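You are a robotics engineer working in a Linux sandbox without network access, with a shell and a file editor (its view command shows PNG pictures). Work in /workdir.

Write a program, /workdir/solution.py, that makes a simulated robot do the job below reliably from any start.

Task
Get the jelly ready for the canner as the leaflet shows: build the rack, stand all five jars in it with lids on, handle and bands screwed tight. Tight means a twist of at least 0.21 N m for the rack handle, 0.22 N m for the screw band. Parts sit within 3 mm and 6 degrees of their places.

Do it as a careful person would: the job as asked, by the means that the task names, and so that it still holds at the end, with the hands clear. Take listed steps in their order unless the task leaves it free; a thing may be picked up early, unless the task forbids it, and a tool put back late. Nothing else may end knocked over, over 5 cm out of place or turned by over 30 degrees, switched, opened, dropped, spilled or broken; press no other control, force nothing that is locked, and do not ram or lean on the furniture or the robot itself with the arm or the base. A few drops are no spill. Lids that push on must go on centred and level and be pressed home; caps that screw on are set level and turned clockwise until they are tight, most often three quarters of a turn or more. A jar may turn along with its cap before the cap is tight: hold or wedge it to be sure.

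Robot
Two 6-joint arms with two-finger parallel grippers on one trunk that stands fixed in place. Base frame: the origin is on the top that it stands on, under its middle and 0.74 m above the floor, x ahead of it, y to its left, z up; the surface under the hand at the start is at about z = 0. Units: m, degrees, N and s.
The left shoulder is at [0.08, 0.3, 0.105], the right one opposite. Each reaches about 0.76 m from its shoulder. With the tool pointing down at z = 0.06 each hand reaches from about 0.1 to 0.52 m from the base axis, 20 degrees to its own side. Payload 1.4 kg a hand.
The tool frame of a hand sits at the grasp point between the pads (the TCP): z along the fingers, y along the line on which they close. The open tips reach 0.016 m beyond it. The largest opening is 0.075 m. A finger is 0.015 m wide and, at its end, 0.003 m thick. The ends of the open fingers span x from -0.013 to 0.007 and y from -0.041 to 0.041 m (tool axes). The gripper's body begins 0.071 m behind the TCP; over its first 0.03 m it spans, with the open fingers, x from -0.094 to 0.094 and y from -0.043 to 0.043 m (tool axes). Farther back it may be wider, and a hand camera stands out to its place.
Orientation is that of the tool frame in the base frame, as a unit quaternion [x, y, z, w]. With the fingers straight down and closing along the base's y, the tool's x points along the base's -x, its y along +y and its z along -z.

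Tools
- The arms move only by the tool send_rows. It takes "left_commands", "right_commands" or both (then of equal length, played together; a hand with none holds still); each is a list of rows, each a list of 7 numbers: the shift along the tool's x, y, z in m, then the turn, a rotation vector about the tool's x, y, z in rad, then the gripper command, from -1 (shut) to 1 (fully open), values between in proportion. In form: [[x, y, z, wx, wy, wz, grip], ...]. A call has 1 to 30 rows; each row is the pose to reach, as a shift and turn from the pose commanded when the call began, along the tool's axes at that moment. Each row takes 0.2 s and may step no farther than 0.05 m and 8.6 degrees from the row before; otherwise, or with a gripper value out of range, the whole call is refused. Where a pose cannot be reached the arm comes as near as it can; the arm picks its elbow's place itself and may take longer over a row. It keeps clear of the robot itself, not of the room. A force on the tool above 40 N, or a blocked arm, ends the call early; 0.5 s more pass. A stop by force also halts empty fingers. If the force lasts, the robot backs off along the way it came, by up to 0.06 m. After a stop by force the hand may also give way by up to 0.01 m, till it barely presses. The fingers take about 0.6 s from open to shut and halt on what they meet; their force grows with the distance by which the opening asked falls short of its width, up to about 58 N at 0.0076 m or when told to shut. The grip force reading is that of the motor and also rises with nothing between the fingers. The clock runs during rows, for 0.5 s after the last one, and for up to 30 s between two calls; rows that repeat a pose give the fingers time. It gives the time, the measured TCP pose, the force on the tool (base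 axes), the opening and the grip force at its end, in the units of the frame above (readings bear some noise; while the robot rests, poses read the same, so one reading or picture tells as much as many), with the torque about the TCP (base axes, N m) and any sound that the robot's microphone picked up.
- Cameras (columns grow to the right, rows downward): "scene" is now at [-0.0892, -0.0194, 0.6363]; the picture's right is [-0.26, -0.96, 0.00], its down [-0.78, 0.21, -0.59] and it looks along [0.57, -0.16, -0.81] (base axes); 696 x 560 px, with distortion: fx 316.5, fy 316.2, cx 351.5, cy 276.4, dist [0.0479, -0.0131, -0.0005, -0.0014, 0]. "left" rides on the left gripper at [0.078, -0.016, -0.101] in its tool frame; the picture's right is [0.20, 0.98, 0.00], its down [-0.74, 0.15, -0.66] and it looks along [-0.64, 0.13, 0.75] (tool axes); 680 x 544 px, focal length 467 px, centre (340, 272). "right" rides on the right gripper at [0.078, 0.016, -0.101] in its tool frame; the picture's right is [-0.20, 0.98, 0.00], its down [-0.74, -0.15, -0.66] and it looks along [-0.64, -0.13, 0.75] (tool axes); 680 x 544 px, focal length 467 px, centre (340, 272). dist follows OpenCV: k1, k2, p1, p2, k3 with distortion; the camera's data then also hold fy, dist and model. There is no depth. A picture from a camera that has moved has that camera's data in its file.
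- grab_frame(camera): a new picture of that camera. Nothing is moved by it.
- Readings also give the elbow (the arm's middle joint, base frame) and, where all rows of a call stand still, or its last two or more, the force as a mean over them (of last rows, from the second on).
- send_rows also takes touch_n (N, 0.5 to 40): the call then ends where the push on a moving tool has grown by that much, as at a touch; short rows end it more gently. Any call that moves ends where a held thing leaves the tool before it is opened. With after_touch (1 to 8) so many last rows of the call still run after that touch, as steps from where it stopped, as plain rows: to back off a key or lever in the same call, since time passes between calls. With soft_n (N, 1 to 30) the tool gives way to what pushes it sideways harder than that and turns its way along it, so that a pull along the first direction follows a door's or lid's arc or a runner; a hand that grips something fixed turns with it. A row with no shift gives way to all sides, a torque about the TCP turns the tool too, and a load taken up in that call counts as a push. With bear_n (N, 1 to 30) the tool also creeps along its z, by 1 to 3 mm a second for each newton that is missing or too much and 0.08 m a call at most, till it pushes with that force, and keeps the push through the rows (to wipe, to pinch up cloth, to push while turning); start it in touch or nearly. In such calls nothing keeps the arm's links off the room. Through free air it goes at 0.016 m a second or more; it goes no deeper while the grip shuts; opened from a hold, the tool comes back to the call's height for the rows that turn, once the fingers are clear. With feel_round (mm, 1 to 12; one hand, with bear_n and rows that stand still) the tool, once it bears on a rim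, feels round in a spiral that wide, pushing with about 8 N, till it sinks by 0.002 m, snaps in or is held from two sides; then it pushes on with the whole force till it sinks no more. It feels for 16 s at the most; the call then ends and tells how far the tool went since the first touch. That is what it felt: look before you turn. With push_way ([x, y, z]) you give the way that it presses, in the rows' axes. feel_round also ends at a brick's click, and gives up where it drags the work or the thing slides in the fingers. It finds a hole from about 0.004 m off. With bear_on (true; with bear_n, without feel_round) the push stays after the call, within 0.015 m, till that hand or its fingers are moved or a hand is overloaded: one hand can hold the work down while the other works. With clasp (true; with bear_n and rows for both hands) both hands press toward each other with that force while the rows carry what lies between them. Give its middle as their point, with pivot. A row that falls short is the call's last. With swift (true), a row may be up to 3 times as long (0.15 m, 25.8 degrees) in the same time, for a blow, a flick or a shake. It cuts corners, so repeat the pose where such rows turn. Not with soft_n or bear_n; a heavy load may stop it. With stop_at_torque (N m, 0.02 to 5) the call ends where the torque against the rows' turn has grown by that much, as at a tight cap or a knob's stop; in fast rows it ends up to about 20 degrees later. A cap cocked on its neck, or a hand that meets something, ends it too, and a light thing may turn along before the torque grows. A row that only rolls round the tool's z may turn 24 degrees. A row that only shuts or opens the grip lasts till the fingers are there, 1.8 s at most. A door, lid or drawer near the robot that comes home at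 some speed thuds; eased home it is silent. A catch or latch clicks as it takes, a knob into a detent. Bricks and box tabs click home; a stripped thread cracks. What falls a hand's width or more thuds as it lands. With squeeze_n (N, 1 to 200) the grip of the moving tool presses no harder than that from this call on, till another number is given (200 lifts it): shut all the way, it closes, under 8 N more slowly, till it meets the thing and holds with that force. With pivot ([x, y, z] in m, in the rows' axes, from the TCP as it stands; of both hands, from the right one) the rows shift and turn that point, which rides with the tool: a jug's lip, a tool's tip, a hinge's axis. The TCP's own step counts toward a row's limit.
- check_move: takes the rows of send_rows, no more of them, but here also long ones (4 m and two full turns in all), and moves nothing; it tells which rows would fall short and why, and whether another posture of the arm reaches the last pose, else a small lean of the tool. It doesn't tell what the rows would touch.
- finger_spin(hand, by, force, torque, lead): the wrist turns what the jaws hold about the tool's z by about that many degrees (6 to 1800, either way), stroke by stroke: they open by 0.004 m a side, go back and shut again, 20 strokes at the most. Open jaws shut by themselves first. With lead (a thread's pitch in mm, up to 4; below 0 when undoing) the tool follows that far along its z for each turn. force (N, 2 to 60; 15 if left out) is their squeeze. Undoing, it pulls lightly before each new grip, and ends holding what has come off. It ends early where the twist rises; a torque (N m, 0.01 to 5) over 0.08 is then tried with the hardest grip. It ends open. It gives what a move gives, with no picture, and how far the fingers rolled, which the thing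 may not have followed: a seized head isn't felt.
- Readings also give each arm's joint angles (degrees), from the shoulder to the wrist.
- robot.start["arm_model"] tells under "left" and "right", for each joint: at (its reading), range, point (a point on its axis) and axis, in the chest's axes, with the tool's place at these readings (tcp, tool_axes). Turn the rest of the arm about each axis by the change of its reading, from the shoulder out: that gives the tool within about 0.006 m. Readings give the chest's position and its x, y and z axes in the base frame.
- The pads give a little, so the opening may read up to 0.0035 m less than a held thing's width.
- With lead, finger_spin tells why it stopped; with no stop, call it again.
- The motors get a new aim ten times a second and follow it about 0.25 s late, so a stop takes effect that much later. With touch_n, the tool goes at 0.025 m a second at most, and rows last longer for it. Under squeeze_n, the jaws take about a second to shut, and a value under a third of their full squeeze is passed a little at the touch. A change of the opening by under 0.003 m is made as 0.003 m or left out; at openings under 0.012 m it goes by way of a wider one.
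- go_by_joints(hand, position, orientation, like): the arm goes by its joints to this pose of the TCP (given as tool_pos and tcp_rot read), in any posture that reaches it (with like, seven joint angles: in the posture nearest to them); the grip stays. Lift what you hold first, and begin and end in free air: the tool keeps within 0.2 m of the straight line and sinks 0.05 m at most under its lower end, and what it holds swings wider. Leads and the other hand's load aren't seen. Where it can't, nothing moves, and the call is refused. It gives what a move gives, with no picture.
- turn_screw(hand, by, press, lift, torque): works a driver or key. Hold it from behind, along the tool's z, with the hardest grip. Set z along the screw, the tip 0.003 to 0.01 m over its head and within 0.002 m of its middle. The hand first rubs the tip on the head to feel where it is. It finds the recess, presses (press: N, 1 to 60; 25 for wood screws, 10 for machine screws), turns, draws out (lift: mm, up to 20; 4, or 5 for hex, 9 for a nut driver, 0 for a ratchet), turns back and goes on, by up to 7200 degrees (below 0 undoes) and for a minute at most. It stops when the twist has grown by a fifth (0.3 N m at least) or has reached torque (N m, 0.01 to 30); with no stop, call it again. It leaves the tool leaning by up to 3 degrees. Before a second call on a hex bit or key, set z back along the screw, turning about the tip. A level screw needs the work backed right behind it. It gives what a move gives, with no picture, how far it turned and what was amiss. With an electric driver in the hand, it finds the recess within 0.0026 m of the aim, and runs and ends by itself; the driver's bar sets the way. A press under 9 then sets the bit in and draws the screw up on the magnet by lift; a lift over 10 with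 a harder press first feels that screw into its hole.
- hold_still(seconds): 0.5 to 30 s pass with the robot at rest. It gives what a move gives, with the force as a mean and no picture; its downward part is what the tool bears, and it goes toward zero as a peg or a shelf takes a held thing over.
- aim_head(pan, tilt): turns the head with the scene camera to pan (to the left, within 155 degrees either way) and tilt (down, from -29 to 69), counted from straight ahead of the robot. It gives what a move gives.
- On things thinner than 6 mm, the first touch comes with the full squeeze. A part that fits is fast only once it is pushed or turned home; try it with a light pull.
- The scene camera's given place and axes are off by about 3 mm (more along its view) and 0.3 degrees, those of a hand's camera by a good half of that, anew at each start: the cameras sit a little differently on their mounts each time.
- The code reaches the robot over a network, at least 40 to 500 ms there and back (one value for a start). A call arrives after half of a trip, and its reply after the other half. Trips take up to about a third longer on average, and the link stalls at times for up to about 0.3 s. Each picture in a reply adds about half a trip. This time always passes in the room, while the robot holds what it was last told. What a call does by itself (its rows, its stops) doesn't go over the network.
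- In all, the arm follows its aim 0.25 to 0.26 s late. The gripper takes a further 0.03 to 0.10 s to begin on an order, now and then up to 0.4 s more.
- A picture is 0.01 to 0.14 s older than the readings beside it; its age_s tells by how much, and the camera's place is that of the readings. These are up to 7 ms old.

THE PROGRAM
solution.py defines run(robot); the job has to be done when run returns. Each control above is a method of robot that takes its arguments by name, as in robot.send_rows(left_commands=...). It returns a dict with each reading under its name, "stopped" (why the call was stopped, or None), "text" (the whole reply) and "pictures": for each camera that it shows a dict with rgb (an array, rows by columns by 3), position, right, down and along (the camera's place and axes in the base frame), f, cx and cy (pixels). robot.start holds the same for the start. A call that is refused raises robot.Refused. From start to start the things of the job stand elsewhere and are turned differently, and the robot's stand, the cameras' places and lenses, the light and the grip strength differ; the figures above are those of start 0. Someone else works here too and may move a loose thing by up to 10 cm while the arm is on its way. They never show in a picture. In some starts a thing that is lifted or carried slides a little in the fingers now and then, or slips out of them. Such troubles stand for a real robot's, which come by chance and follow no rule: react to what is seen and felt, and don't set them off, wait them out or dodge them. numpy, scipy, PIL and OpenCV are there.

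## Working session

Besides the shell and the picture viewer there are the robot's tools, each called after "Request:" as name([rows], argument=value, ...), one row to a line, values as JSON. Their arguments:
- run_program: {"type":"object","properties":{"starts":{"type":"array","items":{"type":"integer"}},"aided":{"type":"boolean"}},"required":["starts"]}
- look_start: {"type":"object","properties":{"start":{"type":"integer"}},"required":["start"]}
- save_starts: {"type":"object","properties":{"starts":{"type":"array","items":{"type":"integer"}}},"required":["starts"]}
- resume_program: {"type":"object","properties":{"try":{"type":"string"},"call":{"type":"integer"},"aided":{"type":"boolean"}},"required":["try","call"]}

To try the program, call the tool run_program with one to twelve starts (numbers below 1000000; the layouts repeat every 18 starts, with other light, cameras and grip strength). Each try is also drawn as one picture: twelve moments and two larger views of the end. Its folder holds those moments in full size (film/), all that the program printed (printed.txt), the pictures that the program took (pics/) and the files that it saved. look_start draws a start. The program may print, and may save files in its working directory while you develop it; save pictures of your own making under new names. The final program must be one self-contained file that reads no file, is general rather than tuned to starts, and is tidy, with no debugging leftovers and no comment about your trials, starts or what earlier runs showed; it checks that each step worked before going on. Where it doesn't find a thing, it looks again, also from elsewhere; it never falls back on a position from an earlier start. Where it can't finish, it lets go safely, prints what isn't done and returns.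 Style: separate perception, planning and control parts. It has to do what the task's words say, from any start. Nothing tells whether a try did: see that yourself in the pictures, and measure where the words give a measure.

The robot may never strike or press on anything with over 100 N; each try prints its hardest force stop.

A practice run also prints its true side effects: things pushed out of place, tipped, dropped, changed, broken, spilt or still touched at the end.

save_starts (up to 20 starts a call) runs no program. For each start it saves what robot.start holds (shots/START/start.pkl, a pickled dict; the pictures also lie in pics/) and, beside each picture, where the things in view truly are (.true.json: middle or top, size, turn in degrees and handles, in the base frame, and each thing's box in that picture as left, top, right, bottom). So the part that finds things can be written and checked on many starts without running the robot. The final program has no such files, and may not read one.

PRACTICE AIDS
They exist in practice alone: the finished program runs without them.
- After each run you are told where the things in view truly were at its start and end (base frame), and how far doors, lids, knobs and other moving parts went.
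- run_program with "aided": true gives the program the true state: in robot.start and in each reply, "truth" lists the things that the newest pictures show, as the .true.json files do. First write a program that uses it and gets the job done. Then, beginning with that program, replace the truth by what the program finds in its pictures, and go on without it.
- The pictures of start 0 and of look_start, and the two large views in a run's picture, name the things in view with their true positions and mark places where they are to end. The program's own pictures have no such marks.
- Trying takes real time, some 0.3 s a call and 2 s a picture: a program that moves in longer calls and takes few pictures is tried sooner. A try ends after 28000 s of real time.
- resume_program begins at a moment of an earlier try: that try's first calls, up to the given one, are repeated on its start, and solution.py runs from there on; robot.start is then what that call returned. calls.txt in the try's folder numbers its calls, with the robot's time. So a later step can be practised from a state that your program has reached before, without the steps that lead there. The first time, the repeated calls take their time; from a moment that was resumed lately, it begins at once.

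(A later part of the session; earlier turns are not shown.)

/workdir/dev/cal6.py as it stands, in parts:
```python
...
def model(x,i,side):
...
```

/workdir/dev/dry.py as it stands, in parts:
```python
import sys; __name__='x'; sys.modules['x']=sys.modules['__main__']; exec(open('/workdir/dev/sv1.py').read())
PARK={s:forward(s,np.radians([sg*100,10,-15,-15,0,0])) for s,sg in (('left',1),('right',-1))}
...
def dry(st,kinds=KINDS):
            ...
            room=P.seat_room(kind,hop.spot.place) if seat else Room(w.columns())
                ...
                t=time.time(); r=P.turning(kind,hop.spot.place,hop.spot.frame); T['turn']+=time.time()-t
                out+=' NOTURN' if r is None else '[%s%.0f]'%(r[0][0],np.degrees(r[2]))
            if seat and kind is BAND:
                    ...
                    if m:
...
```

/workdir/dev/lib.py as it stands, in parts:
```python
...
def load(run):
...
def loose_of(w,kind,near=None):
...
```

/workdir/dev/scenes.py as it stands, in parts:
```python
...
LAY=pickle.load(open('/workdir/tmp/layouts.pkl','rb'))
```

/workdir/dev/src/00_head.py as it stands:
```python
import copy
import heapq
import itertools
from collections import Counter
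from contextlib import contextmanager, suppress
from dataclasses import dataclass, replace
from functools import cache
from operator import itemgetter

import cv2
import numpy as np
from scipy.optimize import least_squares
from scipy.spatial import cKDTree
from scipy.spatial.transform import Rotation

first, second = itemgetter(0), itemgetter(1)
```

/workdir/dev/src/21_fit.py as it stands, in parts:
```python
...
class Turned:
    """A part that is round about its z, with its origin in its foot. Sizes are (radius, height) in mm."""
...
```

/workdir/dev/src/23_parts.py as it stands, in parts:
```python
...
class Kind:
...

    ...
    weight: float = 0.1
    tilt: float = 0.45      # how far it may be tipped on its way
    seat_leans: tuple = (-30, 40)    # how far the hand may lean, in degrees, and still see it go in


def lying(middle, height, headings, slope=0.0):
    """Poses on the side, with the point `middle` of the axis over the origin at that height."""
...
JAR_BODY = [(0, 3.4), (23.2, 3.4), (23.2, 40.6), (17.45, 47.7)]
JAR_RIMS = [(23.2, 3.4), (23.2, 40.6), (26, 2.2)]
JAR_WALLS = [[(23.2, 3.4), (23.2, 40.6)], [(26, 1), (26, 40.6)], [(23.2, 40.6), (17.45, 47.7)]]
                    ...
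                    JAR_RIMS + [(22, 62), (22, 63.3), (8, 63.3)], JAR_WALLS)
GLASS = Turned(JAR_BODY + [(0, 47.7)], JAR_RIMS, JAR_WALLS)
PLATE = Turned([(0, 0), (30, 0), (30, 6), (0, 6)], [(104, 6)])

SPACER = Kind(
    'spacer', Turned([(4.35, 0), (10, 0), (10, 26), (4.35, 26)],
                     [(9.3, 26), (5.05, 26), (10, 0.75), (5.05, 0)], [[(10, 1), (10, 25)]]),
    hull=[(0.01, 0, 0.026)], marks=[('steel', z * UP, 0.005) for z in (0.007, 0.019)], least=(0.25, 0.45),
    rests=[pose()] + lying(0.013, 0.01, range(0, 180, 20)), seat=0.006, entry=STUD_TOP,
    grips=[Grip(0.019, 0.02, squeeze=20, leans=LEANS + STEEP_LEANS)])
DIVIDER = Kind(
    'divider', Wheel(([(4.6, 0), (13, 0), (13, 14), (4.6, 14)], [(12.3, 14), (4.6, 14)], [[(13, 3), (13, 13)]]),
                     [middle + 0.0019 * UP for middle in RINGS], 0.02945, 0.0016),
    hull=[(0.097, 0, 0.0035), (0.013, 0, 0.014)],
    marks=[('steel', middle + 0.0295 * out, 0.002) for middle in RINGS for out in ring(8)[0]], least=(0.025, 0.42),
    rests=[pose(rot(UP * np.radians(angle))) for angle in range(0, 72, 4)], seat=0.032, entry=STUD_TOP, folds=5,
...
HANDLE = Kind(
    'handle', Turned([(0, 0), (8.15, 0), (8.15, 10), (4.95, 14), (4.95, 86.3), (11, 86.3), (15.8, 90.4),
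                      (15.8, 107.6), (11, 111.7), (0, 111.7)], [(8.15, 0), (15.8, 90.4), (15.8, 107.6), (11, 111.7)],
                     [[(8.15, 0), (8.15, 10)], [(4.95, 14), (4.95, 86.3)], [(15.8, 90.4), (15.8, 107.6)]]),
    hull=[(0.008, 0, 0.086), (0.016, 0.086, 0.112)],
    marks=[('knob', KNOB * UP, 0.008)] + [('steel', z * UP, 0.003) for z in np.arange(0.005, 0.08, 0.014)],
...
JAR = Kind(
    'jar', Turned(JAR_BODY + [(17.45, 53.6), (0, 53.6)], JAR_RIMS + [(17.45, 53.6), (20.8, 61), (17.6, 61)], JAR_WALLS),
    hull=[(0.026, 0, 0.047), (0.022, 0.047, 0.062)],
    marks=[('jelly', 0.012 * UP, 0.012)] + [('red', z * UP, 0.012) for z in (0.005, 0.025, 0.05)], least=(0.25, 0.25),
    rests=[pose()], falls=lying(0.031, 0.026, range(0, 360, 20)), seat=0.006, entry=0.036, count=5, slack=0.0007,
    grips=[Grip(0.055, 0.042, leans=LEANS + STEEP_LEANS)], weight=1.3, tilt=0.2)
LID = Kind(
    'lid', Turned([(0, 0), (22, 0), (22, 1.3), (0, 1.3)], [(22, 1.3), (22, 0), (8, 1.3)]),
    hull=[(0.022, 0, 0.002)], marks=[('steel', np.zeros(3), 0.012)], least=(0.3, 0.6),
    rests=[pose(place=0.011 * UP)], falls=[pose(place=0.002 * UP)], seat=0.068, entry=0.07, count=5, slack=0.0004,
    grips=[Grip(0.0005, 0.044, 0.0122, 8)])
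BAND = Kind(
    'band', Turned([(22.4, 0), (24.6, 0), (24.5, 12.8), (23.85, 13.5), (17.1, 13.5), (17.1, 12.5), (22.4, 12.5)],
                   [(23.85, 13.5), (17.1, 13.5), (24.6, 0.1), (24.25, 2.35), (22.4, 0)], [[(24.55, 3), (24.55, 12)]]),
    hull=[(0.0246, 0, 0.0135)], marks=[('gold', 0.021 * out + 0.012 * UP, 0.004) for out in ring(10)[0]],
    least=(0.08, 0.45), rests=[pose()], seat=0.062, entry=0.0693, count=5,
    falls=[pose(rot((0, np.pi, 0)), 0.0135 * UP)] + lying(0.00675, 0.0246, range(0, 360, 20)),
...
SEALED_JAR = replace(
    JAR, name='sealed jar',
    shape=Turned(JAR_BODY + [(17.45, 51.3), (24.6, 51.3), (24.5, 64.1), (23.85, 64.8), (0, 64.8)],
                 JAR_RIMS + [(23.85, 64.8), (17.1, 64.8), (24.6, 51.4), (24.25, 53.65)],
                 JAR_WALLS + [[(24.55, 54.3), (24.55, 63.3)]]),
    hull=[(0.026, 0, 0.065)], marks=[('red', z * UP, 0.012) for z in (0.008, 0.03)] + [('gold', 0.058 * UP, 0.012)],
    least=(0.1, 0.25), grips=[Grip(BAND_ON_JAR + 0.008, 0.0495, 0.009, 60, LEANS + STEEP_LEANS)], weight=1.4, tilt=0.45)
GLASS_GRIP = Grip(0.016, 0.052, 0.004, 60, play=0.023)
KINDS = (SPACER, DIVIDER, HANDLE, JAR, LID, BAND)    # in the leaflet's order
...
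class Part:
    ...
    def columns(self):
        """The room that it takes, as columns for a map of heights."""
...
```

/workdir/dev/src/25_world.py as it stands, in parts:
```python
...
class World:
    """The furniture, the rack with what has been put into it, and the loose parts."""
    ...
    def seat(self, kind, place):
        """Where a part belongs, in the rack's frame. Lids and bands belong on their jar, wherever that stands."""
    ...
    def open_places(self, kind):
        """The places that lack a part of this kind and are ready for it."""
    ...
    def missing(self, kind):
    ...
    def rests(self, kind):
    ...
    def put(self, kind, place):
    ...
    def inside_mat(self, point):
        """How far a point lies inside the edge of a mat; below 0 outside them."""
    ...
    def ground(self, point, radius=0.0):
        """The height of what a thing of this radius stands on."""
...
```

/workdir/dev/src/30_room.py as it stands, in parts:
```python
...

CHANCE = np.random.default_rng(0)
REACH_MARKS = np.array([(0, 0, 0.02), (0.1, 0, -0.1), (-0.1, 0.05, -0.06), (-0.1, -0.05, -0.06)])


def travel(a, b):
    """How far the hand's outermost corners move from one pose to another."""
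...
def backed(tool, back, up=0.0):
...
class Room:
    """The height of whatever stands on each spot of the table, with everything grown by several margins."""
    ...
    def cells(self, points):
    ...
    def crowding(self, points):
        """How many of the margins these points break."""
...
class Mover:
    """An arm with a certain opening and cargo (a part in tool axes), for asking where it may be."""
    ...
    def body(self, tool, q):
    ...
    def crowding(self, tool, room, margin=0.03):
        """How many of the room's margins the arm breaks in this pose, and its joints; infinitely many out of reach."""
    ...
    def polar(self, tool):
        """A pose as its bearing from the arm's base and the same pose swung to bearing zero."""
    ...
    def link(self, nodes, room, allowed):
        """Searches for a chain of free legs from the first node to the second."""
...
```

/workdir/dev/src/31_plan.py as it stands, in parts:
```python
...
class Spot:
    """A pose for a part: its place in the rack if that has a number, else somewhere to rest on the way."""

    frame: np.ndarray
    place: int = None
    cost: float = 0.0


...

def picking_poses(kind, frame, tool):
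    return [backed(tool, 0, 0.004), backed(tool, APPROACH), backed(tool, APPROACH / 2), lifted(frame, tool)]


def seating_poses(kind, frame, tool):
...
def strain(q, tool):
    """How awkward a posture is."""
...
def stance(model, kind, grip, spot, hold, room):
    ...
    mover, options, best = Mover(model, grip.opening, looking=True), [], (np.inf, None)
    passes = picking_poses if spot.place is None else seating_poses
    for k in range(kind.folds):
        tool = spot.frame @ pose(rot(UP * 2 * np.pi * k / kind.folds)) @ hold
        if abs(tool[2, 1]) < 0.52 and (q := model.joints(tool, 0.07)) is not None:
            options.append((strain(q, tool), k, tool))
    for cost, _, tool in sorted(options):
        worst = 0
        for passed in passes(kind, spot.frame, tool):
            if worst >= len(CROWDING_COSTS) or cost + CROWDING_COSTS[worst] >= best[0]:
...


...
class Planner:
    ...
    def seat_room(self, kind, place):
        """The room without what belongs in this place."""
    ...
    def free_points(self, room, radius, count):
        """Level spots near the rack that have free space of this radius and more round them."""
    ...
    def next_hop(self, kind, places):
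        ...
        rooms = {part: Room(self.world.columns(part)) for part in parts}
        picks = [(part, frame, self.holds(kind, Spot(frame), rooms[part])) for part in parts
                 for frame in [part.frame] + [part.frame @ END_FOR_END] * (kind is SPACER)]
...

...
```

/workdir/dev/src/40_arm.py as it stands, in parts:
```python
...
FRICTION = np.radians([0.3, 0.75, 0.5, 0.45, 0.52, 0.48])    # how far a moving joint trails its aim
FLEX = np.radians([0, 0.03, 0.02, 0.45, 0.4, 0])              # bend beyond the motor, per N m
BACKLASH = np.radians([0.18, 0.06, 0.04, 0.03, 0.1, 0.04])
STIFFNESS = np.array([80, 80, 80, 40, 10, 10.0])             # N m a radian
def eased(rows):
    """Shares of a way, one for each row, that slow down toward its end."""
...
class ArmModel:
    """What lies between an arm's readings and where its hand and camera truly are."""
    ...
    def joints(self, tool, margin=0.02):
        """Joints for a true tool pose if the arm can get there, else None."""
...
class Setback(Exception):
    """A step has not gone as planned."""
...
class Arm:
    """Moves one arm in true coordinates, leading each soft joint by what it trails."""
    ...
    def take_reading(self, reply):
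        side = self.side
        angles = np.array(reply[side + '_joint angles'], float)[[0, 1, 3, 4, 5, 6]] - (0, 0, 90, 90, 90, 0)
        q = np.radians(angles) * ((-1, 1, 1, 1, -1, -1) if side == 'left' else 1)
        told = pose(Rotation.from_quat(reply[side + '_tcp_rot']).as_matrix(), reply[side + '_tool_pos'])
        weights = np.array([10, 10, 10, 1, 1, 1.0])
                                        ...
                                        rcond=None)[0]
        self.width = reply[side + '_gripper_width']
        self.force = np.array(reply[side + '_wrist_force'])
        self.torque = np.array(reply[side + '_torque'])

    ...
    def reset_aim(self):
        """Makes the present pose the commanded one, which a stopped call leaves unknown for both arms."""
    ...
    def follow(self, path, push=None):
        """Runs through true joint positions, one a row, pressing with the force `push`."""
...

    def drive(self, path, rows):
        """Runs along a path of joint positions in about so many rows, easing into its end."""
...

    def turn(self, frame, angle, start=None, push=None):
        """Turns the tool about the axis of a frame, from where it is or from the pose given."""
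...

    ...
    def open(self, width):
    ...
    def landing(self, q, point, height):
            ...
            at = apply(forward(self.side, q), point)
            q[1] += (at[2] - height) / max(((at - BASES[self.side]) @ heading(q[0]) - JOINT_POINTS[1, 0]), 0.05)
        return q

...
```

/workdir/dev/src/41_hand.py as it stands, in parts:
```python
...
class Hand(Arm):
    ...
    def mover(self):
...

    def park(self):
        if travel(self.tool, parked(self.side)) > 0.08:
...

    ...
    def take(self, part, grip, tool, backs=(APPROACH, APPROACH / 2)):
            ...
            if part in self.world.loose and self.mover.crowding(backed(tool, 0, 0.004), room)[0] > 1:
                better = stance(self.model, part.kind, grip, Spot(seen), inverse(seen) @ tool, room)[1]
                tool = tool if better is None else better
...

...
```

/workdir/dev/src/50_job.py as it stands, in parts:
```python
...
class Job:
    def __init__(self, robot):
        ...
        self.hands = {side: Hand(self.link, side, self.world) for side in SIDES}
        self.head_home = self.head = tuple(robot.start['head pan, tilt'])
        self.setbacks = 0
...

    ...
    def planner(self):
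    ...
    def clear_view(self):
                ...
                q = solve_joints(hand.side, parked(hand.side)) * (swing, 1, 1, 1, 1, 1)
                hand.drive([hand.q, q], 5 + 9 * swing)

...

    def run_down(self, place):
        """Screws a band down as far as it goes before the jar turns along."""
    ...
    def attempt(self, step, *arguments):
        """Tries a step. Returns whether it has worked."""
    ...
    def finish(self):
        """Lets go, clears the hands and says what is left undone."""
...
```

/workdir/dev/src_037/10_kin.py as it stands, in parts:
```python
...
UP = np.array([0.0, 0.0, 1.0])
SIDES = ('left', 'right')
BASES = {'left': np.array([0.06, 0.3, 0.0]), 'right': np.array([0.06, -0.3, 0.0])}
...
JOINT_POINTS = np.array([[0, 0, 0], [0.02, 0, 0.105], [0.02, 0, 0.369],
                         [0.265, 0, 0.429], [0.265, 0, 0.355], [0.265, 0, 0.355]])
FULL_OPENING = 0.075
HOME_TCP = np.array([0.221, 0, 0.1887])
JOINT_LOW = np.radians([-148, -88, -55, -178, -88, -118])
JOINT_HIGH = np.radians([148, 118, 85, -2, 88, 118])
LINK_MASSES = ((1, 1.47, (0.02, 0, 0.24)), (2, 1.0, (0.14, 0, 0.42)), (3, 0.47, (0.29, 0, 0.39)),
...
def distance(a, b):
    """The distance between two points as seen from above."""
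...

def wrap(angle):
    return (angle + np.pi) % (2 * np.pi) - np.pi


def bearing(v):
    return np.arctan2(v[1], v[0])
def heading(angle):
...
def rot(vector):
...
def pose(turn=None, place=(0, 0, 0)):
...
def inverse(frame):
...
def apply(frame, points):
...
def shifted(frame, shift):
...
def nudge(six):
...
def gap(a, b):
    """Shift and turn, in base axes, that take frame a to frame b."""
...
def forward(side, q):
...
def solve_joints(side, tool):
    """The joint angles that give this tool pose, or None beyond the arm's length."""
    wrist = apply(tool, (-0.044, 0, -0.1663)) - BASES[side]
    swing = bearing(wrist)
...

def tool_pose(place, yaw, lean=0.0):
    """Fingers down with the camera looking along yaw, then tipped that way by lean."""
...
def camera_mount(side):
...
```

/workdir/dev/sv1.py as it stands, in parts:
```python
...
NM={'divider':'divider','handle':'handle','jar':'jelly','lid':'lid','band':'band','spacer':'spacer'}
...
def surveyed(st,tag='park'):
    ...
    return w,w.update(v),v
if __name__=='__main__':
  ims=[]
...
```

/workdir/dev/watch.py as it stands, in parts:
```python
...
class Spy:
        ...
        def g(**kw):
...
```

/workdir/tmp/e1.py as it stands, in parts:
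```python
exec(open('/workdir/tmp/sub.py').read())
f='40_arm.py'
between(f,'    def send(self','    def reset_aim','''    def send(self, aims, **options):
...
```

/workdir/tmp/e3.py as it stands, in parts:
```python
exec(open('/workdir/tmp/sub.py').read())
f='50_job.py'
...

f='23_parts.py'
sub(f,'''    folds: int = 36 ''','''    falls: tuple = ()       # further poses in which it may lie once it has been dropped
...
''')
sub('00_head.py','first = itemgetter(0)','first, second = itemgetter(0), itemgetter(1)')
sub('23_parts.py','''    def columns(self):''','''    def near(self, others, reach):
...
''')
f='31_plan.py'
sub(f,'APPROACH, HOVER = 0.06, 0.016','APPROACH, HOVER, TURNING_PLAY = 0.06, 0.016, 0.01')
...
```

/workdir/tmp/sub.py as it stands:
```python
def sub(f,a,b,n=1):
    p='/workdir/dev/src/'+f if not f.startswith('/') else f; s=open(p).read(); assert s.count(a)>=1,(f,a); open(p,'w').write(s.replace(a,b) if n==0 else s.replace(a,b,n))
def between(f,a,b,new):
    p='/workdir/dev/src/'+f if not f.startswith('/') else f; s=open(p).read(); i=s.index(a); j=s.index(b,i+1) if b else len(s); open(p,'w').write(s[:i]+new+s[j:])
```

```bash
cd /workdir; cat > dev/mock.py <<'EOF'
"""Control-flow test: an ideal robot, perception stubbed by the planner's own world."""
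import sys; __name__='x'; sys.modules['x']=sys.modules['__main__']; exec(open('/workdir/dev/sv1.py').read())
import traceback
def build(st):
    w,d,v=surveyed(st); w.rack=pose(rot(UP*np.radians([t for t in LAY[st] if 'plate' in t['name']][0]['yaw']+90)),w.rack[:3,3]*(1,1,0))
    for kind in (SPACER,BAND,LID):
        for t in LAY[st]:
            if NM[kind.name] in t['name']:
                c=np.array(t['centre']); 
                if kind is SPACER:
                    w.loose=[p for p in w.loose if p.kind is not SPACER]
                    w.loose.append(Part(kind,shifted(pose() if t['tilt']<45 else lying(.013,.01,[t['yaw']+90])[0],c*(1,1,0)+w.ground(c)*UP)))
                elif all(distance(c,p.middle)>.03 for p in w.loose if p.kind is kind) and sum(p.kind is kind for p in w.loose)<5: w.loose.append(Part(kind,pose(place=c*(1,1,0)+w.ground(c,.02)*UP)))
    for p in w.loose:
        if p.kind is LID: p.frame=pose(place=p.frame[:3,3]*(1,1,0)+.019*UP)
        elif p.upright and abs(w.inside_mat(p.frame[:3,3]))>.03 and p.kind is not SPACER: p.frame=pose(rot(UP*bearing(p.frame[:3,0])),p.frame[:3,3]*(1,1,0)+w.ground(p.frame[:3,3])*UP)
    return w
FRICTION*=0; FLEX*=0; BACKLASH*=0; STIFFNESS*=1e6
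class Robot:
    class Refused(Exception): pass
    def __init__(s):
        s.q={side:np.radians([0,25,-14.5,-10.3,0,0]) for side in SIDES}; s.t=0; s.start=s.reply(); s.start['head pan, tilt']=(0,50); s.grip={side:1 for side in SIDES}
    def reply(s):
        r={'stopped':None,'t':s.t}
        for side,q in s.q.items():
            T=forward(side,q); a=np.degrees(q*((-1,1,1,1,-1,-1) if side=='left' else 1))+(0,0,90,90,90,0)
            r.update({side+'_joint angles':np.insert(a,2,0),side+'_tool_pos':T[:3,3],side+'_tcp_rot':Rotation.from_matrix(T[:3,:3]).as_quat(),side+'_gripper_width':(getattr(s,'grip',{}).get(side,1)+1)/2*.075 or .04,side+'_wrist_force':(0,0,0),side+'_torque':(0,0,0)})
        return r
    def send_rows(s,left_commands=None,right_commands=None,**k):
        side,rows=('left',left_commands) if left_commands else ('right',right_commands)
        assert 1<=len(rows)<=30; last=np.eye(4)
        for row in rows:
            F=nudge(np.array(row)); g=gap(last,F); assert np.linalg.norm(g[:3])<=.05 and np.linalg.norm(g[3:])<=np.radians(8.6); last=F
        q=solve_joints(side,forward(side,s.q[side])@last); assert q is not None
        s.q[side]=q; s.grip[side]=rows[-1][6]; s.t+=.2*len(rows)+.9; return s.reply()
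    def go_by_joints(s,**k): s.t+=1; return s.reply()
    def aim_head(s,**k): s.t+=1; return s.reply()
class FakeView:
    def hide(s,*a): pass
    eye=np.zeros(3)
S=types.SimpleNamespace(out='',twist=0,rng=None,dropped=[],p=0,slipped=set(),strokes=0,cpu=0)
def note(*words,**kw):
    if words[0]=='HOP':
        v=kw['hop']; S.out+=' %s:%s%d%s(%.0f)'%(words[1][:2],v.side[0]+'s'*v.part.kind.grips.index(v.grip),v.lean,'>' if v.spot.place is not None else '^' if v.spot.frame[2,2]>.7 else '_',v.cost)
    if words[0]=='TURNING': S.out+='[%s%.0f]'%(words[1][0],kw['deg'])
    if words[0]=='LIFT': S.out+='{%s%d}'%(words[1][0],kw['lean'])
    if words[0]=='SETBACK': S.out+=' !!'+words[1]+' @'+'<'.join(f.name for f in traceback.extract_tb(sys.exc_info()[2])[::-1][:4])+'!!'
    if words[0]=='stroke': S.strokes+=1
def look(s): s.link.robot.t+=.8; return FakeView()
Hand.look=look; Job.head_view=lambda s,*a: FakeView(); Job.find_table=lambda s:None; Job.calibrate=lambda s:None
World.follow_plate=lambda s,v:None
def update(w,v):
    w.loose+=S.dropped; S.dropped=[]
    w.loose+=[g for g in w.ghosts]; w.ghosts=[]
World.update=update
def holds(h,grip): return h.side not in S.slipped
Hand.holds=holds
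_go=Hand.go
def go(h,*a):
    _go(h,*a)
    if h.cargo and h.side not in S.slipped and S.rng.random()<S.p:
        w=h.world; k=h.cargo.kind; rests=list(k.rests)+list(k.falls); room=Room(w.columns())
        pts=S.job.planner.free_points(room,max(k.hull[0][0],.03),14); pt=pts[S.rng.integers(len(pts))]
        R=rests[S.rng.integers(len(rests))] if k is not LID else k.falls[0]
        S.dropped.append(Part(k,shifted(R,pt))); S.slipped.add(h.side); S.out+=' <drop %s %s>'%(k.name,'up' if R[2,2]>.7 else 'flip' if R[2,2]<-.7 else 'lie')
Hand.go=go
_rec=Job.recover
def recover(j):
    try: _rec(j)
    finally: S.slipped-={s for s in SIDES if j.hands[s].cargo is None}
Job.recover=recover
locate=lambda v,w,p,s:p.frame
locate_in_hand=lambda v,t,c,g:c.frame
locate_rack=lambda v,w,wide=False:w.rack
locate_carried=lambda v,c,f:f
def locate_racked(v,w,shape,frame,place):
    if shape is BAND.shape and sys._getframe(2).f_code.co_name=='run_down': return shifted(frame,-.0008*UP)
    return frame
def twist_about(h,frame):
    f=sys._getframe(1).f_code.co_name
    if f=='stroke': return .5*(h.world.handle_turn>np.radians(1400) and (HANDLE,0) not in h.world.tight)
    if f=='wring' or f=='<listcomp>': S.twist+=.1; return S.twist
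    return 0
Arm.twist_about=twist_about
def mock(st,p=0,seed=0):
    robot=Robot(); job=Job(robot); w=build(st); job.world.__dict__.update(w.__dict__); S.job=job
    for k in (LID,BAND,JAR):
        while job.world.missing(k): job.world.loose.append(Part(k,shifted(k.rests[0],job.planner.free_points(Room(job.world.columns()),.03,9)[-1])))
    S.out=''; S.rng=np.random.default_rng(seed+st); S.p=p; S.dropped=[]; S.slipped=set(); t=time.time()
    try: job.attempt(job.work); job.finish()
    except Exception: traceback.print_exc()
    print(st,S.out,'| sim %.0f cpu %.0f'%(robot.t,time.time()-t),flush=True)
if len(sys.argv)>2:
    for st in map(int,sys.argv[2:]): mock(st,float(sys.argv[1]))
EOF
export OMP_NUM_THREADS=1 OPENBLAS_NUM_THREADS=1; (timeout 550 python3 dev/mock.py 0 0 > tmp/m0.txt 2>&1 &) ; timeout 550 python3 dev/mock.py 0 1; cat tmp/m0.txt
```

```text
Setback: no divider is within reach.
Setback: no divider is within reach.
Setback: no divider is within reach.
Setback: no divider is within reach.
Setback: no divider is within reach.
Setback: no divider is within reach.
Not done: 1 divider(s) not in the rack; 1 handle(s) not in the rack; 5 jar(s) not in the rack; 5 lid(s) not in the rack; 5 band(s) not in the rack.
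1  sp:l-90_(11) sp:l-38^(5) sp:l0>(1) !!no divider is within reach @install<attempt!! !!no divider is within reach @install<attempt!! !!no divider is within reach @install<attempt!! !!no divider is within reach @install<attempt!! !!no divider is within reach @install<attempt!! !!no divider is within reach @install<attempt!! | sim 1012 cpu 17
Setback: no divider is within reach.
Setback: no divider is within reach.
Setback: no divider is within reach.
Setback: no divider is within reach.
Setback: no divider is within reach.
Setback: no divider is within reach.
Not done: 1 divider(s) not in the rack; 1 handle(s) not in the rack; 5 jar(s) not in the rack; 5 lid(s) not in the rack; 5 band(s) not in the rack.
0  sp:r10>(1) !!no divider is within reach @install<attempt!! !!no divider is within reach @install<attempt!! !!no divider is within reach @install<attempt!! !!no divider is within reach @install<attempt!! !!no divider is within reach @install<attempt!! !!no divider is within reach @install<attempt!! | sim 844 cpu 7
```

```bash
cd /workdir; cat > tmp/a.py <<'EOF'
import sys; sys.argv=sys.argv[:1]; exec(open('/workdir/dev/mock.py').read())
w=build(0); models={s:ArmModel(s,camera_mount(s)) for s in SIDES}; P=Planner(w,models,Counter())
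w.loose=[p for p in w.loose if p.kind is not SPACER]; w.put(SPACER,0)
print([(p.kind.name,p.frame[:3,3]) for p in w.loose]); print(w.open_places(DIVIDER))
part=loose_of(w,DIVIDER)
print(len(P.holds(DIVIDER,Spot(part.frame),Room(w.columns(part)))))
print(len(P.holds(DIVIDER,Spot(w.rack@w.seat(DIVIDER,0),0),P.seat_room(DIVIDER,0))))
EOF
python3 tmp/a.py
```

```text
[('band', array([0.141, 0.092, 0.   ])), ('band', array([0.147, 0.004, 0.   ])), ('band', array([ 0.254, -0.546,  0.008])), ('band', array([ 0.135, -0.462,  0.   ])), ('band', array([ 0.22 , -0.441,  0.008])), ('lid', array([0.397, 0.027, 0.019])), ('lid', array([0.322, 0.203, 0.019])), ('lid', array([0.322, 0.115, 0.019])), ('lid', array([0.322, 0.027, 0.019])), ('lid', array([0.247, 0.203, 0.019]))]
[0]Traceback (most recent call last):
  File "/workdir/tmp/a.py", line 5, in <module>
    part=loose_of(w,DIVIDER)
  File "<string>", line 38, in loose_of
IndexError: list index out of range
```

```bash
cd /workdir; python3 - <<'EOF'
exec(open('tmp/sub.py').read())
sub('/workdir/dev/mock.py',"World.update=update","real_update=World.update")
sub('/workdir/dev/mock.py',"robot=Robot(); job=Job(robot); w=build(st);","robot=Robot(); job=Job(robot); World.update=real_update; w=build(st); World.update=update;")
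EOF
export OMP_NUM_THREADS=1 OPENBLAS_NUM_THREADS=1; (timeout 550 python3 dev/mock.py 0 0 > tmp/m0.txt 2>&1 &) ; timeout 550 python3 dev/mock.py 0 1; cat tmp/m0.txt
```

```text
Setback: the left arm finds no free way.
The rack is built and all five jars are sealed.
1  sp:r-45^(7) sp:l0>(1) di:l30>(2) ha:rss90_(15) ha:r52^(9) ha:l10>(0)[l150] ja:l0>(0) ja:l10>(1) ja:l-10>(1) ja:l40>(2) ja:l-10>(3) li:l0>(0) li:l10>(0) li:l0>(0) li:l30>(1) li:l0>(2) ba:l0>(0)[l90]{l10} ba:l0>(0)[l80]{l10} ba:l-10>(1)[l90]{l-20} !!the left arm finds no free way @go<go<tighten_band<attempt!! se:l0>(1){l0} ba:l30>(2)[l90]{l40} ba:l-20>(2)[l80]{l0} | sim 1776 cpu 67
Setback: the right arm finds no free way.
Setback: the right arm finds no free way.
The rack is built and all five jars are sealed.
0  sp:r10>(1) di:r0>(1) ha:rs-60^(9) ha:r10>(0) !!the right arm finds no free way @go<go<take<install!! ha:r15>(0)[r170] ja:l40>(2) ja:r40>(2) ja:r40>(2) ja:r40>(5) ja:l10^(3) ja:r0>(0) li:r0>(0) li:r10>(0) li:l30>(1) li:r30>(1) li:r30>(1) ba:r0>(0)[r90]{r0} ba:r0>(0)[r90]{r0} ba:r0>(1)[r90]{r-20} ba:r0>(1)[r60]{r-20} !!the right arm finds no free way @go<go<tighten_band<attempt!! se:r0>(1){r30} ba:r0>(1)[r60]{r30} | sim 1847 cpu 60
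```

```bash
cd /workdir; python3 - <<'EOF'
exec(open('tmp/sub.py').read())
sub('/workdir/dev/mock.py',"def mock(st,","""_route=Mover.route
def route(m,a,b,room):
    t=time.time(); r=_route(m,a,b,room)
    if time.time()-t>8: S.out+='(slow %.0fs)'%(time.time()-t)
    if r is None:
        S.nr=getattr(S,'nr',0)+1; h=S.job.hands[m.side]
        pickle.dump((m.side,a,b,room.tops,None if room.bodies is None else room.bodies.data,h.grip.width if h.cargo else h.opening,h.cargo and (h.cargo.kind.name,h.cargo.frame)),open(f'/workdir/tmp/nr_{S.st}_{S.nr}.pkl','wb')); S.out+=f'(nr_{S.st}_{S.nr})'
    return r
Mover.route=route
def mock(st,""")
sub('/workdir/dev/mock.py',"S.job=job\n","S.job=job; S.st=st; S.nr=0\n")
EOF
cat > dev/nr.py <<'EOF'
exec(open('/workdir/dev/lib.py').read())
import time
def case(name):
    side,a,b,tops,bodies,width,cargo=pickle.load(open(f'/workdir/tmp/{name}.pkl','rb'))
    room=Room([],bodies); room.tops=tops; K={k.name:k for k in KINDS+(SEALED_JAR,)}
    m=Mover(ArmModel(side,camera_mount(side)),width,cargo and Part(K[cargo[0]],cargo[1]))
    return m,a,b,room
if __name__=='__main__':
  for name in sys.argv[1:]:
    m,a,b,room=case(name); print(name,m.side,m.cargo and m.cargo.kind.name)
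    for T in (a,b):
        c,q=m.crowding(T,room,-.1); print('  ',T[:3,3],'z axis',T[:3,2],c,None if q is None else np.degrees(q).round())
        print('     up',[m.crowding(backed(T,0,u),room)[0] for u in (.01,.02,.04,.06,.08)],'back',[m.crowding(backed(T,u),room)[0] for u in (.01,.02,.04,.06)])
    t=time.time(); r=m.route(a,b,room); print('  ',r and [len(x) for x in r],time.time()-t)
EOF
export OMP_NUM_THREADS=1 OPENBLAS_NUM_THREADS=1; rm -f tmp/nr_*; (timeout 550 python3 dev/mock.py 0 0 2 4 > tmp/m0.txt 2>&1 &) ; timeout 550 python3 dev/mock.py 0 1 3 5 | grep -v Setback; sleep 20; grep -v Setback tmp/m0.txt; python3 dev/nr.py $(cd tmp; ls nr_* | sed s/.pkl//)
```

```text
The rack is built and all five jars are sealed.
1  sp:r-45^(7) sp:l0>(1) di:l30>(2) ha:rss90_(15) ha:r52^(9) ha:l10>(0)[l150] ja:l0>(0) ja:l10>(1) ja:l-10>(1) ja:l40>(2) ja:l-10>(3) li:l0>(0) li:l10>(0) li:l0>(0) li:l30>(1) li:l0>(2) ba:l0>(0)[l90]{l10} ba:l0>(0)[l80]{l10} ba:l-10>(1)[l90]{l-20}(nr_1_1) !!the left arm finds no free way @go<go<tighten_band<attempt!! se:l0>(1){l0} ba:l30>(2)[l90]{l40} ba:l-20>(2)[l80]{l0} | sim 1776 cpu 65
The rack is built and all five jars are sealed.
3  sp:l-90_(10) sp:l-38^(5) sp:l0>(1) di:l30>(2) ha:r15^(7) ha:l10>(0)[l160] ja:l10>(0) ja:l0>(0) ja:l-10>(1) ja:l40>(2) ja:l-20>(5) li:l0>(0) li:l0>(0) li:l10>(0) li:l-10>(1) li:l30>(1) ba:l0>(0)[l90]{l0} ba:l0>(0)[l90]{l10} ba:l0>(1)[l90]{l-20}(nr_3_1) !!the left arm finds no free way @go<go<tighten_band<attempt!! se:l0>(1){l0} ba:l10>(2)[l80]{r30} ba:l30>(2)[l90]{l40} | sim 1768 cpu 66
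The rack is built and all five jars are sealed.
5  sp:l20>(1) di:l30>(2) ha:rs-60^(10) ha:l10>(0)[l150] ja:l0>(0) ja:l10>(0) ja:l10>(1) ja:l-10>(1) ja:l40>(2) li:l0>(0) li:l10>(0) li:l0>(0) li:l30>(1) li:l-10>(1) ba:l0>(0)[l90]{l10} ba:l0>(0)[l90]{l10}(nr_5_1) !!the left arm finds no free way @go<go<tighten_band<attempt!! se:l0>(1){l0} ba:l0>(1)[l80]{l-20} ba:l10>(1)[l80]{l-10} ba:l30>(2)[l90]{l30} | sim 1725 cpu 73
The rack is built and all five jars are sealed.
0  sp:r10>(1) di:r0>(1) ha:rs-60^(9) ha:r10>(0)(nr_0_1) !!the right arm finds no free way @go<go<take<install!! ha:r15>(0)[r170] ja:l40>(2) ja:r40>(2) ja:r40>(2) ja:r40>(5) ja:l10^(3) ja:r0>(0) li:r0>(0) li:r10>(0) li:l30>(1) li:r30>(1) li:r30>(1) ba:r0>(0)[r90]{r0} ba:r0>(0)[r90]{r0} ba:r0>(1)[r90]{r-20} ba:r0>(1)[r60]{r-20}(nr_0_2) !!the right arm finds no free way @go<go<tighten_band<attempt!! se:r0>(1){r30} ba:r0>(1)[r60]{r30} | sim 1847 cpu 57
The rack is built and all five jars are sealed.
2  sp:r0>(1) di:r0>(1) ha:r20>(0)[r150] ja:l-10>(1) ja:l-20>(2) ja:r40>(2) ja:l10^(3) ja:r0>(0) ja:l10^(3) ja:r0>(0) li:r10>(0) li:l-10>(1) li:r30>(1) li:r40>(2) li:l-30>(3) ba:r0>(0)[r90]{r0} ba:r0>(1)[r90]{r-10} ba:r10>(1)[r80]{r10}(nr_2_1) !!the right arm finds no free way @go<go<tighten_band<attempt!! se:r10>(2){r10}(nr_2_2) !!the right arm finds no free way @go<go<aim_at<put_in!! se:r20>(3) ba:r0>(1)[r70]{r-10} ba:r20>(2)[r90]{r40} | sim 1922 cpu 72
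The rack is built and all five jars are sealed.
4  sp:r20>(1) di:r0>(1) ha:rs-60^(10) ha:r10>(0)[r150] ja:l-10>(1) ja:r40>(2) ja:l40>(2) ja:r30>(2) ja:l10^(3) ja:r0>(0) li:r10>(0) li:r30>(1) li:l30>(1) li:r-20>(2) li:l0^(3) li:r10>(0) ba:r0>(0)[r90]{r10} ba:r0>(0)[r90]{r0} ba:l-10>(1)[r80]{r-20} ba:r-10>(1)[r90]{r-20} ba:r-20>(3)[r90]{r40} | sim 1859 cpu 62
nr_0_1 right None
   [ 0.166 -0.221  0.064] z axis [-0.39   0.844 -0.369] 4 [-25.  26.  50. -13. -37.  28.]
     up [4, 4, inf, inf, inf] back [4, 4, 4, inf]
   [ 0.153 -0.195  0.161] z axis [ 0.112  0.133 -0.985] 0 [ 49. -27.  26.  -9.  -0.  -1.]
     up [0, 0, inf, inf, inf] back [0, 0, inf, inf]
   None 2.949657678604126
nr_0_2 right sealed jar
   [ 0.292 -0.258  0.12 ] z axis [ 0.071  0.335 -0.94 ] 0 [-14. -11.  32. -20. -20.  88.]
     up [0, 0, 0, 0, inf] back [0, 0, 0, 0]
   [ 0.219 -0.047  0.185] z axis [ 0.016  0.699 -0.715] 0 [  51.  -31.   37.  -44.  -25. -112.]
     up [0, 0, 0, 0, 0] back [0, 0, inf, inf]
   None 3.361767292022705
nr_1_1 left sealed jar
   [0.397 0.242 0.12 ] z axis [-0.123 -0.319 -0.94 ] 0 [  5.  25. -10.  -7.  18. -62.]
     up [0, inf, inf, inf, inf] back [0, inf, inf, inf]
   [0.179 0.049 0.123] z axis [-0.557 -0.646 -0.521] 0 [-33.  13.  24. -24.  58. -16.]
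     up [0, 0, 0, 0, 0] back [1, 1, 3, inf]
   [8, 15, 32] 6.057944059371948
nr_2_1 right sealed jar
   [ 0.409 -0.109  0.12 ] z axis [ 0.116  0.129 -0.985] 0 [ 29.  29. -22. -17.  -3. -18.]
     up [0, 0, 0, inf, inf] back [0, 0, 0, inf]
   [ 0.215 -0.17   0.123] z axis [-0.098  0.806 -0.584] 0 [  3. -11.  37. -21. -54. -35.]
     up [0, 0, 0, 0, inf] back [0, 0, 0, inf]
   None 5.709442853927612
nr_2_2 right sealed jar
   [ 0.215 -0.17   0.123] z axis [-0.089  0.797 -0.597] 0 [  3. -11.  37. -22. -53. -28.]
     up [0, 0, 0, 0, inf] back [0, 0, 0, inf]
   [ 0.409 -0.11   0.12 ] z axis [ 0.152  0.149 -0.977] 0 [ 29.  26. -18. -20.  -3. -18.]
     up [0, 0, 0, 0, inf] back [0, 0, 0, 1]
   None 5.246089696884155
nr_3_1 left sealed jar
   [0.398 0.248 0.12 ] z axis [-0.1   -0.327 -0.94 ] 0 [  7.  24.  -8.  -8.  18. -65.]
     up [0, inf, inf, inf, inf] back [0, inf, inf, inf]
   [0.179 0.049 0.123] z axis [-0.557 -0.646 -0.521] 0 [-33.  13.  24. -24.  58. -16.]
     up [0, 0, 0, 0, 0] back [0, 0, 1, inf]
   None 6.178860664367676
nr_5_1 left sealed jar
   [0.421 0.168 0.12 ] z axis [ 0.144 -0.097 -0.985] 0 [-21.  26. -17. -19.   2.  13.]
     up [0, 0, 0, inf, inf] back [0, 0, 0, 0]
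   [0.215 0.17  0.124] z axis [-0.071 -0.734 -0.675] 0 [ -2. -11.  38. -24.  47.  -5.]
     up [0, 0, 0, 0, 0] back [0, 0, 0, inf]
   [5, 24, 16] 3.364684581756592
```

```bash
cd /workdir; cp -r dev/src dev/src_039; cat > tmp/a.py <<'EOF'
exec(open('/workdir/dev/nr.py').read().split("if __name__")[0])
m,a,b,room=case('nr_0_1')
q=m.model.joints(a,-.1); P=m.body(a,q); r,c=room.cells(P); bad=P[:,2]<=room.tops[-1,r,c]
print(P[bad], room.tops[-1,r,c][bad], apply(inverse(a),P[bad]))
EOF
python3 tmp/a.py; grep -n "route\|sweep\|polar\|unfold\|travel(" dev/src/*.py
```

```text
[[ 0.198 -0.308 -0.001]
 [ 0.208 -0.305 -0.003]
 [ 0.223 -0.311 -0.   ]
 [ 0.218 -0.301 -0.004]
 [ 0.233 -0.307 -0.002]
 [ 0.228 -0.297 -0.006]
 [ 0.206 -0.292 -0.004]
 [ 0.227 -0.284 -0.008]
 [ 0.227 -0.281 -0.001]
 [ 0.208 -0.297 -0.003]
 [ 0.229 -0.289 -0.007]
 [ 0.229 -0.286 -0.   ]
 [ 0.21  -0.301 -0.001]
 [ 0.231 -0.293 -0.005]
 [ 0.233 -0.298 -0.003]
 [ 0.233 -0.403  0.001]
 [ 0.237 -0.383 -0.002]
 [ 0.25  -0.367  0.001]
 [ 0.293 -0.373  0.004]
 [ 0.265 -0.432  0.004]
 [ 0.248 -0.424 -0.006]
 [ 0.24  -0.406 -0.013]
 [ 0.243 -0.386 -0.016]
 [ 0.257 -0.37  -0.013]
 [ 0.276 -0.365 -0.006]] [0.    0.    0.    0.    0.    0.    0.    0.    0.    0.    0.    0.    0.    0.    0.    0.008 0.008 0.008 0.008 0.008 0.008 0.008 0.008 0.008 0.008] [[-0.094  0.011 -0.062]
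 [-0.094  0.021 -0.062]
 [-0.094  0.032 -0.074]
 [-0.094  0.032 -0.062]
 [-0.094  0.043 -0.074]
 [-0.094  0.043 -0.062]
 [-0.09   0.024 -0.05 ]
 [-0.09   0.047 -0.05 ]
 [-0.082  0.047 -0.05 ]
 [-0.091  0.024 -0.055]
 [-0.091  0.047 -0.055]
 [-0.083  0.047 -0.055]
 [-0.091  0.024 -0.061]
 [-0.091  0.047 -0.061]
 [-0.091  0.047 -0.066]
 [-0.13   0.01  -0.156]
 [-0.125  0.02  -0.139]
 [-0.115  0.038 -0.132]
 [-0.114  0.074 -0.155]
 [-0.139  0.029 -0.194]
 [-0.145  0.017 -0.177]
 [-0.145  0.017 -0.156]
 [-0.139  0.028 -0.139]
 [-0.13   0.045 -0.132]
 [-0.12   0.063 -0.139]]
dev/src/30_room.py:2:# Planning: free space and routes through it
dev/src/30_room.py:46:def travel(a, b):
dev/src/30_room.py:111:    def polar(self, tool):
dev/src/30_room.py:116:    def unfold(self, swing, tool):
dev/src/30_room.py:119:    def sweep(self, a, b, room, allowed):
dev/src/30_room.py:121:        (swing_a, flat_a), (swing_b, flat_b) = self.polar(a), self.polar(b)
dev/src/30_room.py:122:        length = max(travel(flat_a, flat_b), abs(swing_b - swing_a) * (0.05 + max(flat_a[0, 3], flat_b[0, 3])))
dev/src/30_room.py:126:            tool = self.unfold(swing_a + (swing_b - swing_a) * parts[k], blend(flat_a, flat_b, parts[k]))
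dev/src/30_room.py:134:        (swing_a, flat_a), (swing_b, flat_b) = self.polar(start), self.polar(goal)
dev/src/30_room.py:143:            poses += [self.unfold(swing, pose(turn, (r, 0, z))) for turn in turns
dev/src/30_room.py:145:            poses += [self.unfold(swing + aside, pose(rot((0, -tilt, 0)) @ flat[:3, :3], flat[:3, 3] + (out, 0, up)))
dev/src/30_room.py:151:    def route(self, start, goal, room):
dev/src/30_room.py:156:                return max([usual] + [crowding - int(travel(tool, end) / 0.03) for end, crowding in ends])
dev/src/30_room.py:158:            if (direct := self.sweep(start, goal, room, allowed)) is not None:
dev/src/30_room.py:179:            if (leg := self.sweep(nodes[a], nodes[b], room, allowed)) is None:
dev/src/41_hand.py:37:        """Goes to a pose by a free route."""
dev/src/41_hand.py:38:        legs = self.mover.route(self.tool, tool, room or Room(self.world.columns()))
dev/src/41_hand.py:50:        if travel(self.tool, parked(self.side)) > 0.08:
dev/src/41_hand.py:163:            if travel(self.tool, tool) > 0.03:
dev/src/50_job.py:258:        if travel(hand.tool, parked(hand.side)) > 0.08:
```

```bash
cd /workdir; python3 - <<'EOF'
exec(open('tmp/sub.py').read())
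between('30_room.py',"    def polar(self, tool):",None,'''    def route(self, start, goal, room):
        """A free way between two poses, as wide of things as may be: the joints at its corners, or None."""
        ends = [(end, *self.crowding(end, room, -0.1)) for end in (start, goal)]
        if any(q is None for _, _, q in ends):
            return None
        lowest = min(start[2, 3], goal[2, 3], 0.08) - 0.012
        steepest = self.cargo and max(map(self.tilt, (start, goal))) + self.cargo.kind.tilt

        def fits(q):
            tool = forward(self.side, q)
            if tool[2, 3] < lowest or self.cargo and self.tilt(tool) > steepest:
                return False
            crowding, solved = self.crowding(tool, room, -0.1)
            allowed = max(usual, *(min(tight, 3) - int(travel(tool, end) / 0.03) for end, tight, _ in ends))
            return crowding <= allowed and abs(solved[0] - q[0]) < 0.01 and self.wrist_radius(tool) > 0.04

        limits = JOINT_LOW + self.model.offset + 0.05, JOINT_HIGH + self.model.offset - 0.05
        for usual, tries in ((0, 250), (1, 250), (2, 1200)):
            if corners := find_way(ends[0][2], ends[1][2], limits, fits, tries):
                return straighten(corners, fits)
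        return None

    def tilt(self, tool):
        return np.arccos(np.clip((tool @ self.cargo.frame)[2, 2], -1, 1))

    def wrist_radius(self, tool):
        return distance(apply(tool, WRIST_CENTRE), BASES[self.side])


def span(a, b):
    """About how far the hand moves between two joint positions."""
    return np.linalg.norm((b - a) * LEVERS, axis=-1)


def steps(a, b):
    return np.linspace(a, b, int(span(a, b) / 0.008) + 2)[1:]


def is_free(a, b, fits):
    path = steps(a, b)
    return all(fits(path[k]) for k in sorted(range(len(path) - 1), key=lambda k: -(k + 1 & ~k)))


def find_way(start, goal, limits, fits, tries):
    """Grows a tree of free straight moves from either end, toward random aims and each other, till they meet."""
    if is_free(start, goal, fits):
        return [start, goal]
    trees = [[start]], [[goal]]
    for count in range(tries):
        aim = np.clip(start + (goal - start) * CHANCE.uniform(-0.2, 1.2, 6) + CHANCE.normal(0, 0.3, 6), *limits)
        chains = {}
        for end in (count % 2, 1 - count % 2):
            chain = trees[end][span(np.array([chain[-1] for chain in trees[end]]), aim).argmin()]
            if reached := list(itertools.takewhile(fits, steps(chain[-1], aim))):
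                trees[end].extend(chain + [q] for q in reached[::-4])
                chain = chain + reached[-1:]
            chains[end], aim = chain, chain[-1]
        if span(chains[0][-1], chains[1][-1]) < 1e-6:
            return chains[0] + chains[1][-2::-1]
    return None


def straighten(corners, fits):
    """Shortens a way by going, from either end in turn, straight to the farthest point that can be reached."""
    for _ in range(4 if len(corners) > 2 else 0):
        points = [corners[0], *itertools.chain(*(steps(a, b)[::-3][::-1] for a, b in zip(corners, corners[1:])))]
        reached = [0]
        while (here := reached[-1]) < len(points) - 1:
            farther = range(len(points) - 1, here + 1, -1)
            reached.append(next((k for k in farther if is_free(points[here], points[k], fits)), here + 1))
        corners = [points[k] for k in reached[::-1]]
    return corners


''')
sub('30_room.py',"CHANCE = np.random.default_rng(0)\n","CHANCE = np.random.default_rng(0)\nLEVERS = np.array([0.35, 0.35, 0.3, 0.22, 0.2, 0.1])    # m that the hand moves for a radian of each joint\n")
sub('10_kin.py',"wrist = apply(tool, (-0.044, 0, -0.1663)) - BASES[side]","wrist = apply(tool, WRIST_CENTRE) - BASES[side]")
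sub('10_kin.py',"HOME_TCP = np.array([0.221, 0, 0.1887])\n","HOME_TCP = np.array([0.221, 0, 0.1887])\nWRIST_CENTRE = np.array([-0.044, 0, -0.1663])    # in tool axes\n")
sub('10_kin.py','''def wrap(angle):
    return (angle + np.pi) % (2 * np.pi) - np.pi


''','')
sub('10_kin.py','''def tool_pose(place''','''def shoulder_lever(side, q, point):
    """How far a point sinks for each radian that the shoulder turns."""
    return (point - BASES[side]) @ heading(q[0]) - JOINT_POINTS[1, 0]


def tool_pose(place''')
sub('40_arm.py',"max(((at - BASES[self.side]) @ heading(q[0]) - JOINT_POINTS[1, 0]), 0.05)","max(shoulder_lever(self.side, q, at), 0.08)")
sub('23_parts.py',"GLASS = Turned(JAR_BODY + [(0, 47.7)], JAR_RIMS, JAR_WALLS)\n","")
sub('00_head.py',"import heapq\n","")
between('41_hand.py',"        legs = self.mover.route(","    def park(self)",'''        corners = self.mover.route(self.tool, tool, room or Room(self.world.columns()))
        if corners is None:
            raise Setback(f'the {self.side} arm finds no free way')
        note('go', legs=[round(100 * span(a, b)) for a, b in zip(corners, corners[1:])], to=tool)  #dev
        for a, b in zip(corners, corners[1:]):
            self.drive(a, b, span(a, b) / (0.032 if self.cargo else 0.042))
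            if np.abs(self.q - b).max() > 0.04:
                note('ASTRAY', by=np.degrees(self.q - b))  #dev
                self.reset_aim()
                self.drive(self.q, b, 2)

''')
between('40_arm.py',"    def drive(self, path, rows):","    def turn(self",'''    def drive(self, start, end, rows):
        """Runs straight from one joint position to another in about so many rows, easing into it."""
        self.follow(start + np.outer(eased(rows), end - start))

''')
sub('50_job.py',"hand.drive([hand.q, q], 5 + 9 * swing)","hand.drive(hand.q, q, 5 + 9 * swing)")
sub('31_plan.py','''    """A pose for a part: its place in the rack if that has a number, else somewhere to rest on the way."""

    frame: np.ndarray
    place: int = None
    cost: float = 0.0
''','''    """A pose for a part: its place in the rack if that has a number, else somewhere outside it."""

    frame: np.ndarray
    place: int = None
    cost: float = 0.0
    empty: bool = True    # the part is yet to be lowered onto it
''')
sub('31_plan.py','''            options.append((strain(q, tool), k, tool))
    for cost''','''            if not spot.empty or shoulder_lever(model.side, q, spot.frame[:3, 3]) > 0.12:
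                options.append((strain(q, tool), k, tool))
    for cost''')
sub('31_plan.py',"self.holds(kind, Spot(frame), rooms[part])","self.holds(kind, Spot(frame, empty=False), rooms[part])")
sub('41_hand.py',"grip, Spot(seen), inverse","grip, Spot(seen, empty=False), inverse")
sub('31_plan.py',"def picking_poses(kind, frame, tool):","def picking_poses(frame, tool):")
sub('31_plan.py',"    passes = picking_poses if spot.place is None else seating_poses\n","")
sub('31_plan.py',"        for passed in passes(kind, spot.frame, tool):","        for passed in picking_poses(spot.frame, tool) if spot.place is None else seating_poses(kind, spot.frame, tool):")
sub('23_parts.py',"tilt: float = 0.45      # how far it may be tipped on its way","tilt: float = 1.0       # how far it may be tipped on its way")
sub('23_parts.py',"weight=1.4, tilt=0.45)","weight=1.4, tilt=0.3)")
sub('/workdir/dev/mock.py',"    if r is None:\n        S.nr","    if r: S.len+=sum(span(a,b) for a,b in zip(r,r[1:])); S.legs+=len(r)-1; S.n+=1; S.cpu+=time.time()-t; S.worst=max(S.worst,len(r)-1)\n    if r is None:\n        S.nr")
sub('/workdir/dev/mock.py',"S.nr=0\n","S.nr=0; S.len=S.legs=S.n=S.cpu=S.worst=0\n")
sub('/workdir/dev/mock.py',"'| sim %.0f cpu %.0f'%(robot.t,time.time()-t)","'| sim %.0f cpu %.0f routes %d legs %d worst %d len %.1f cpu %.0f'%(robot.t,time.time()-t,S.n,S.legs,S.worst,S.len,S.cpu)")
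sub('/workdir/dev/nr.py',"[len(x) for x in r]","[round(100*span(a,b)) for a,b in zip(r,r[1:])]")
EOF
export OMP_NUM_THREADS=1 OPENBLAS_NUM_THREADS=1; python3 dev/nr.py $(cd tmp; ls nr_* | sed s/.pkl//) | grep -v "up \[\|axis"
```

```text
nr_0_1 right None
   None 3.2048208713531494
nr_0_2 right sealed jar
   [17, 19, 29] 0.3185598850250244
nr_1_1 left sealed jar
   [9, 14, 23] 0.2122797966003418
nr_2_1 right sealed jar
   [17, 22, 17] 0.2725961208343506
nr_2_2 right sealed jar
   [26, 30] 0.1456596851348877
nr_3_1 left sealed jar
   [16, 20, 14] 0.29488515853881836
nr_5_1 left sealed jar
   [31, 12, 18] 0.20688748359680176
```

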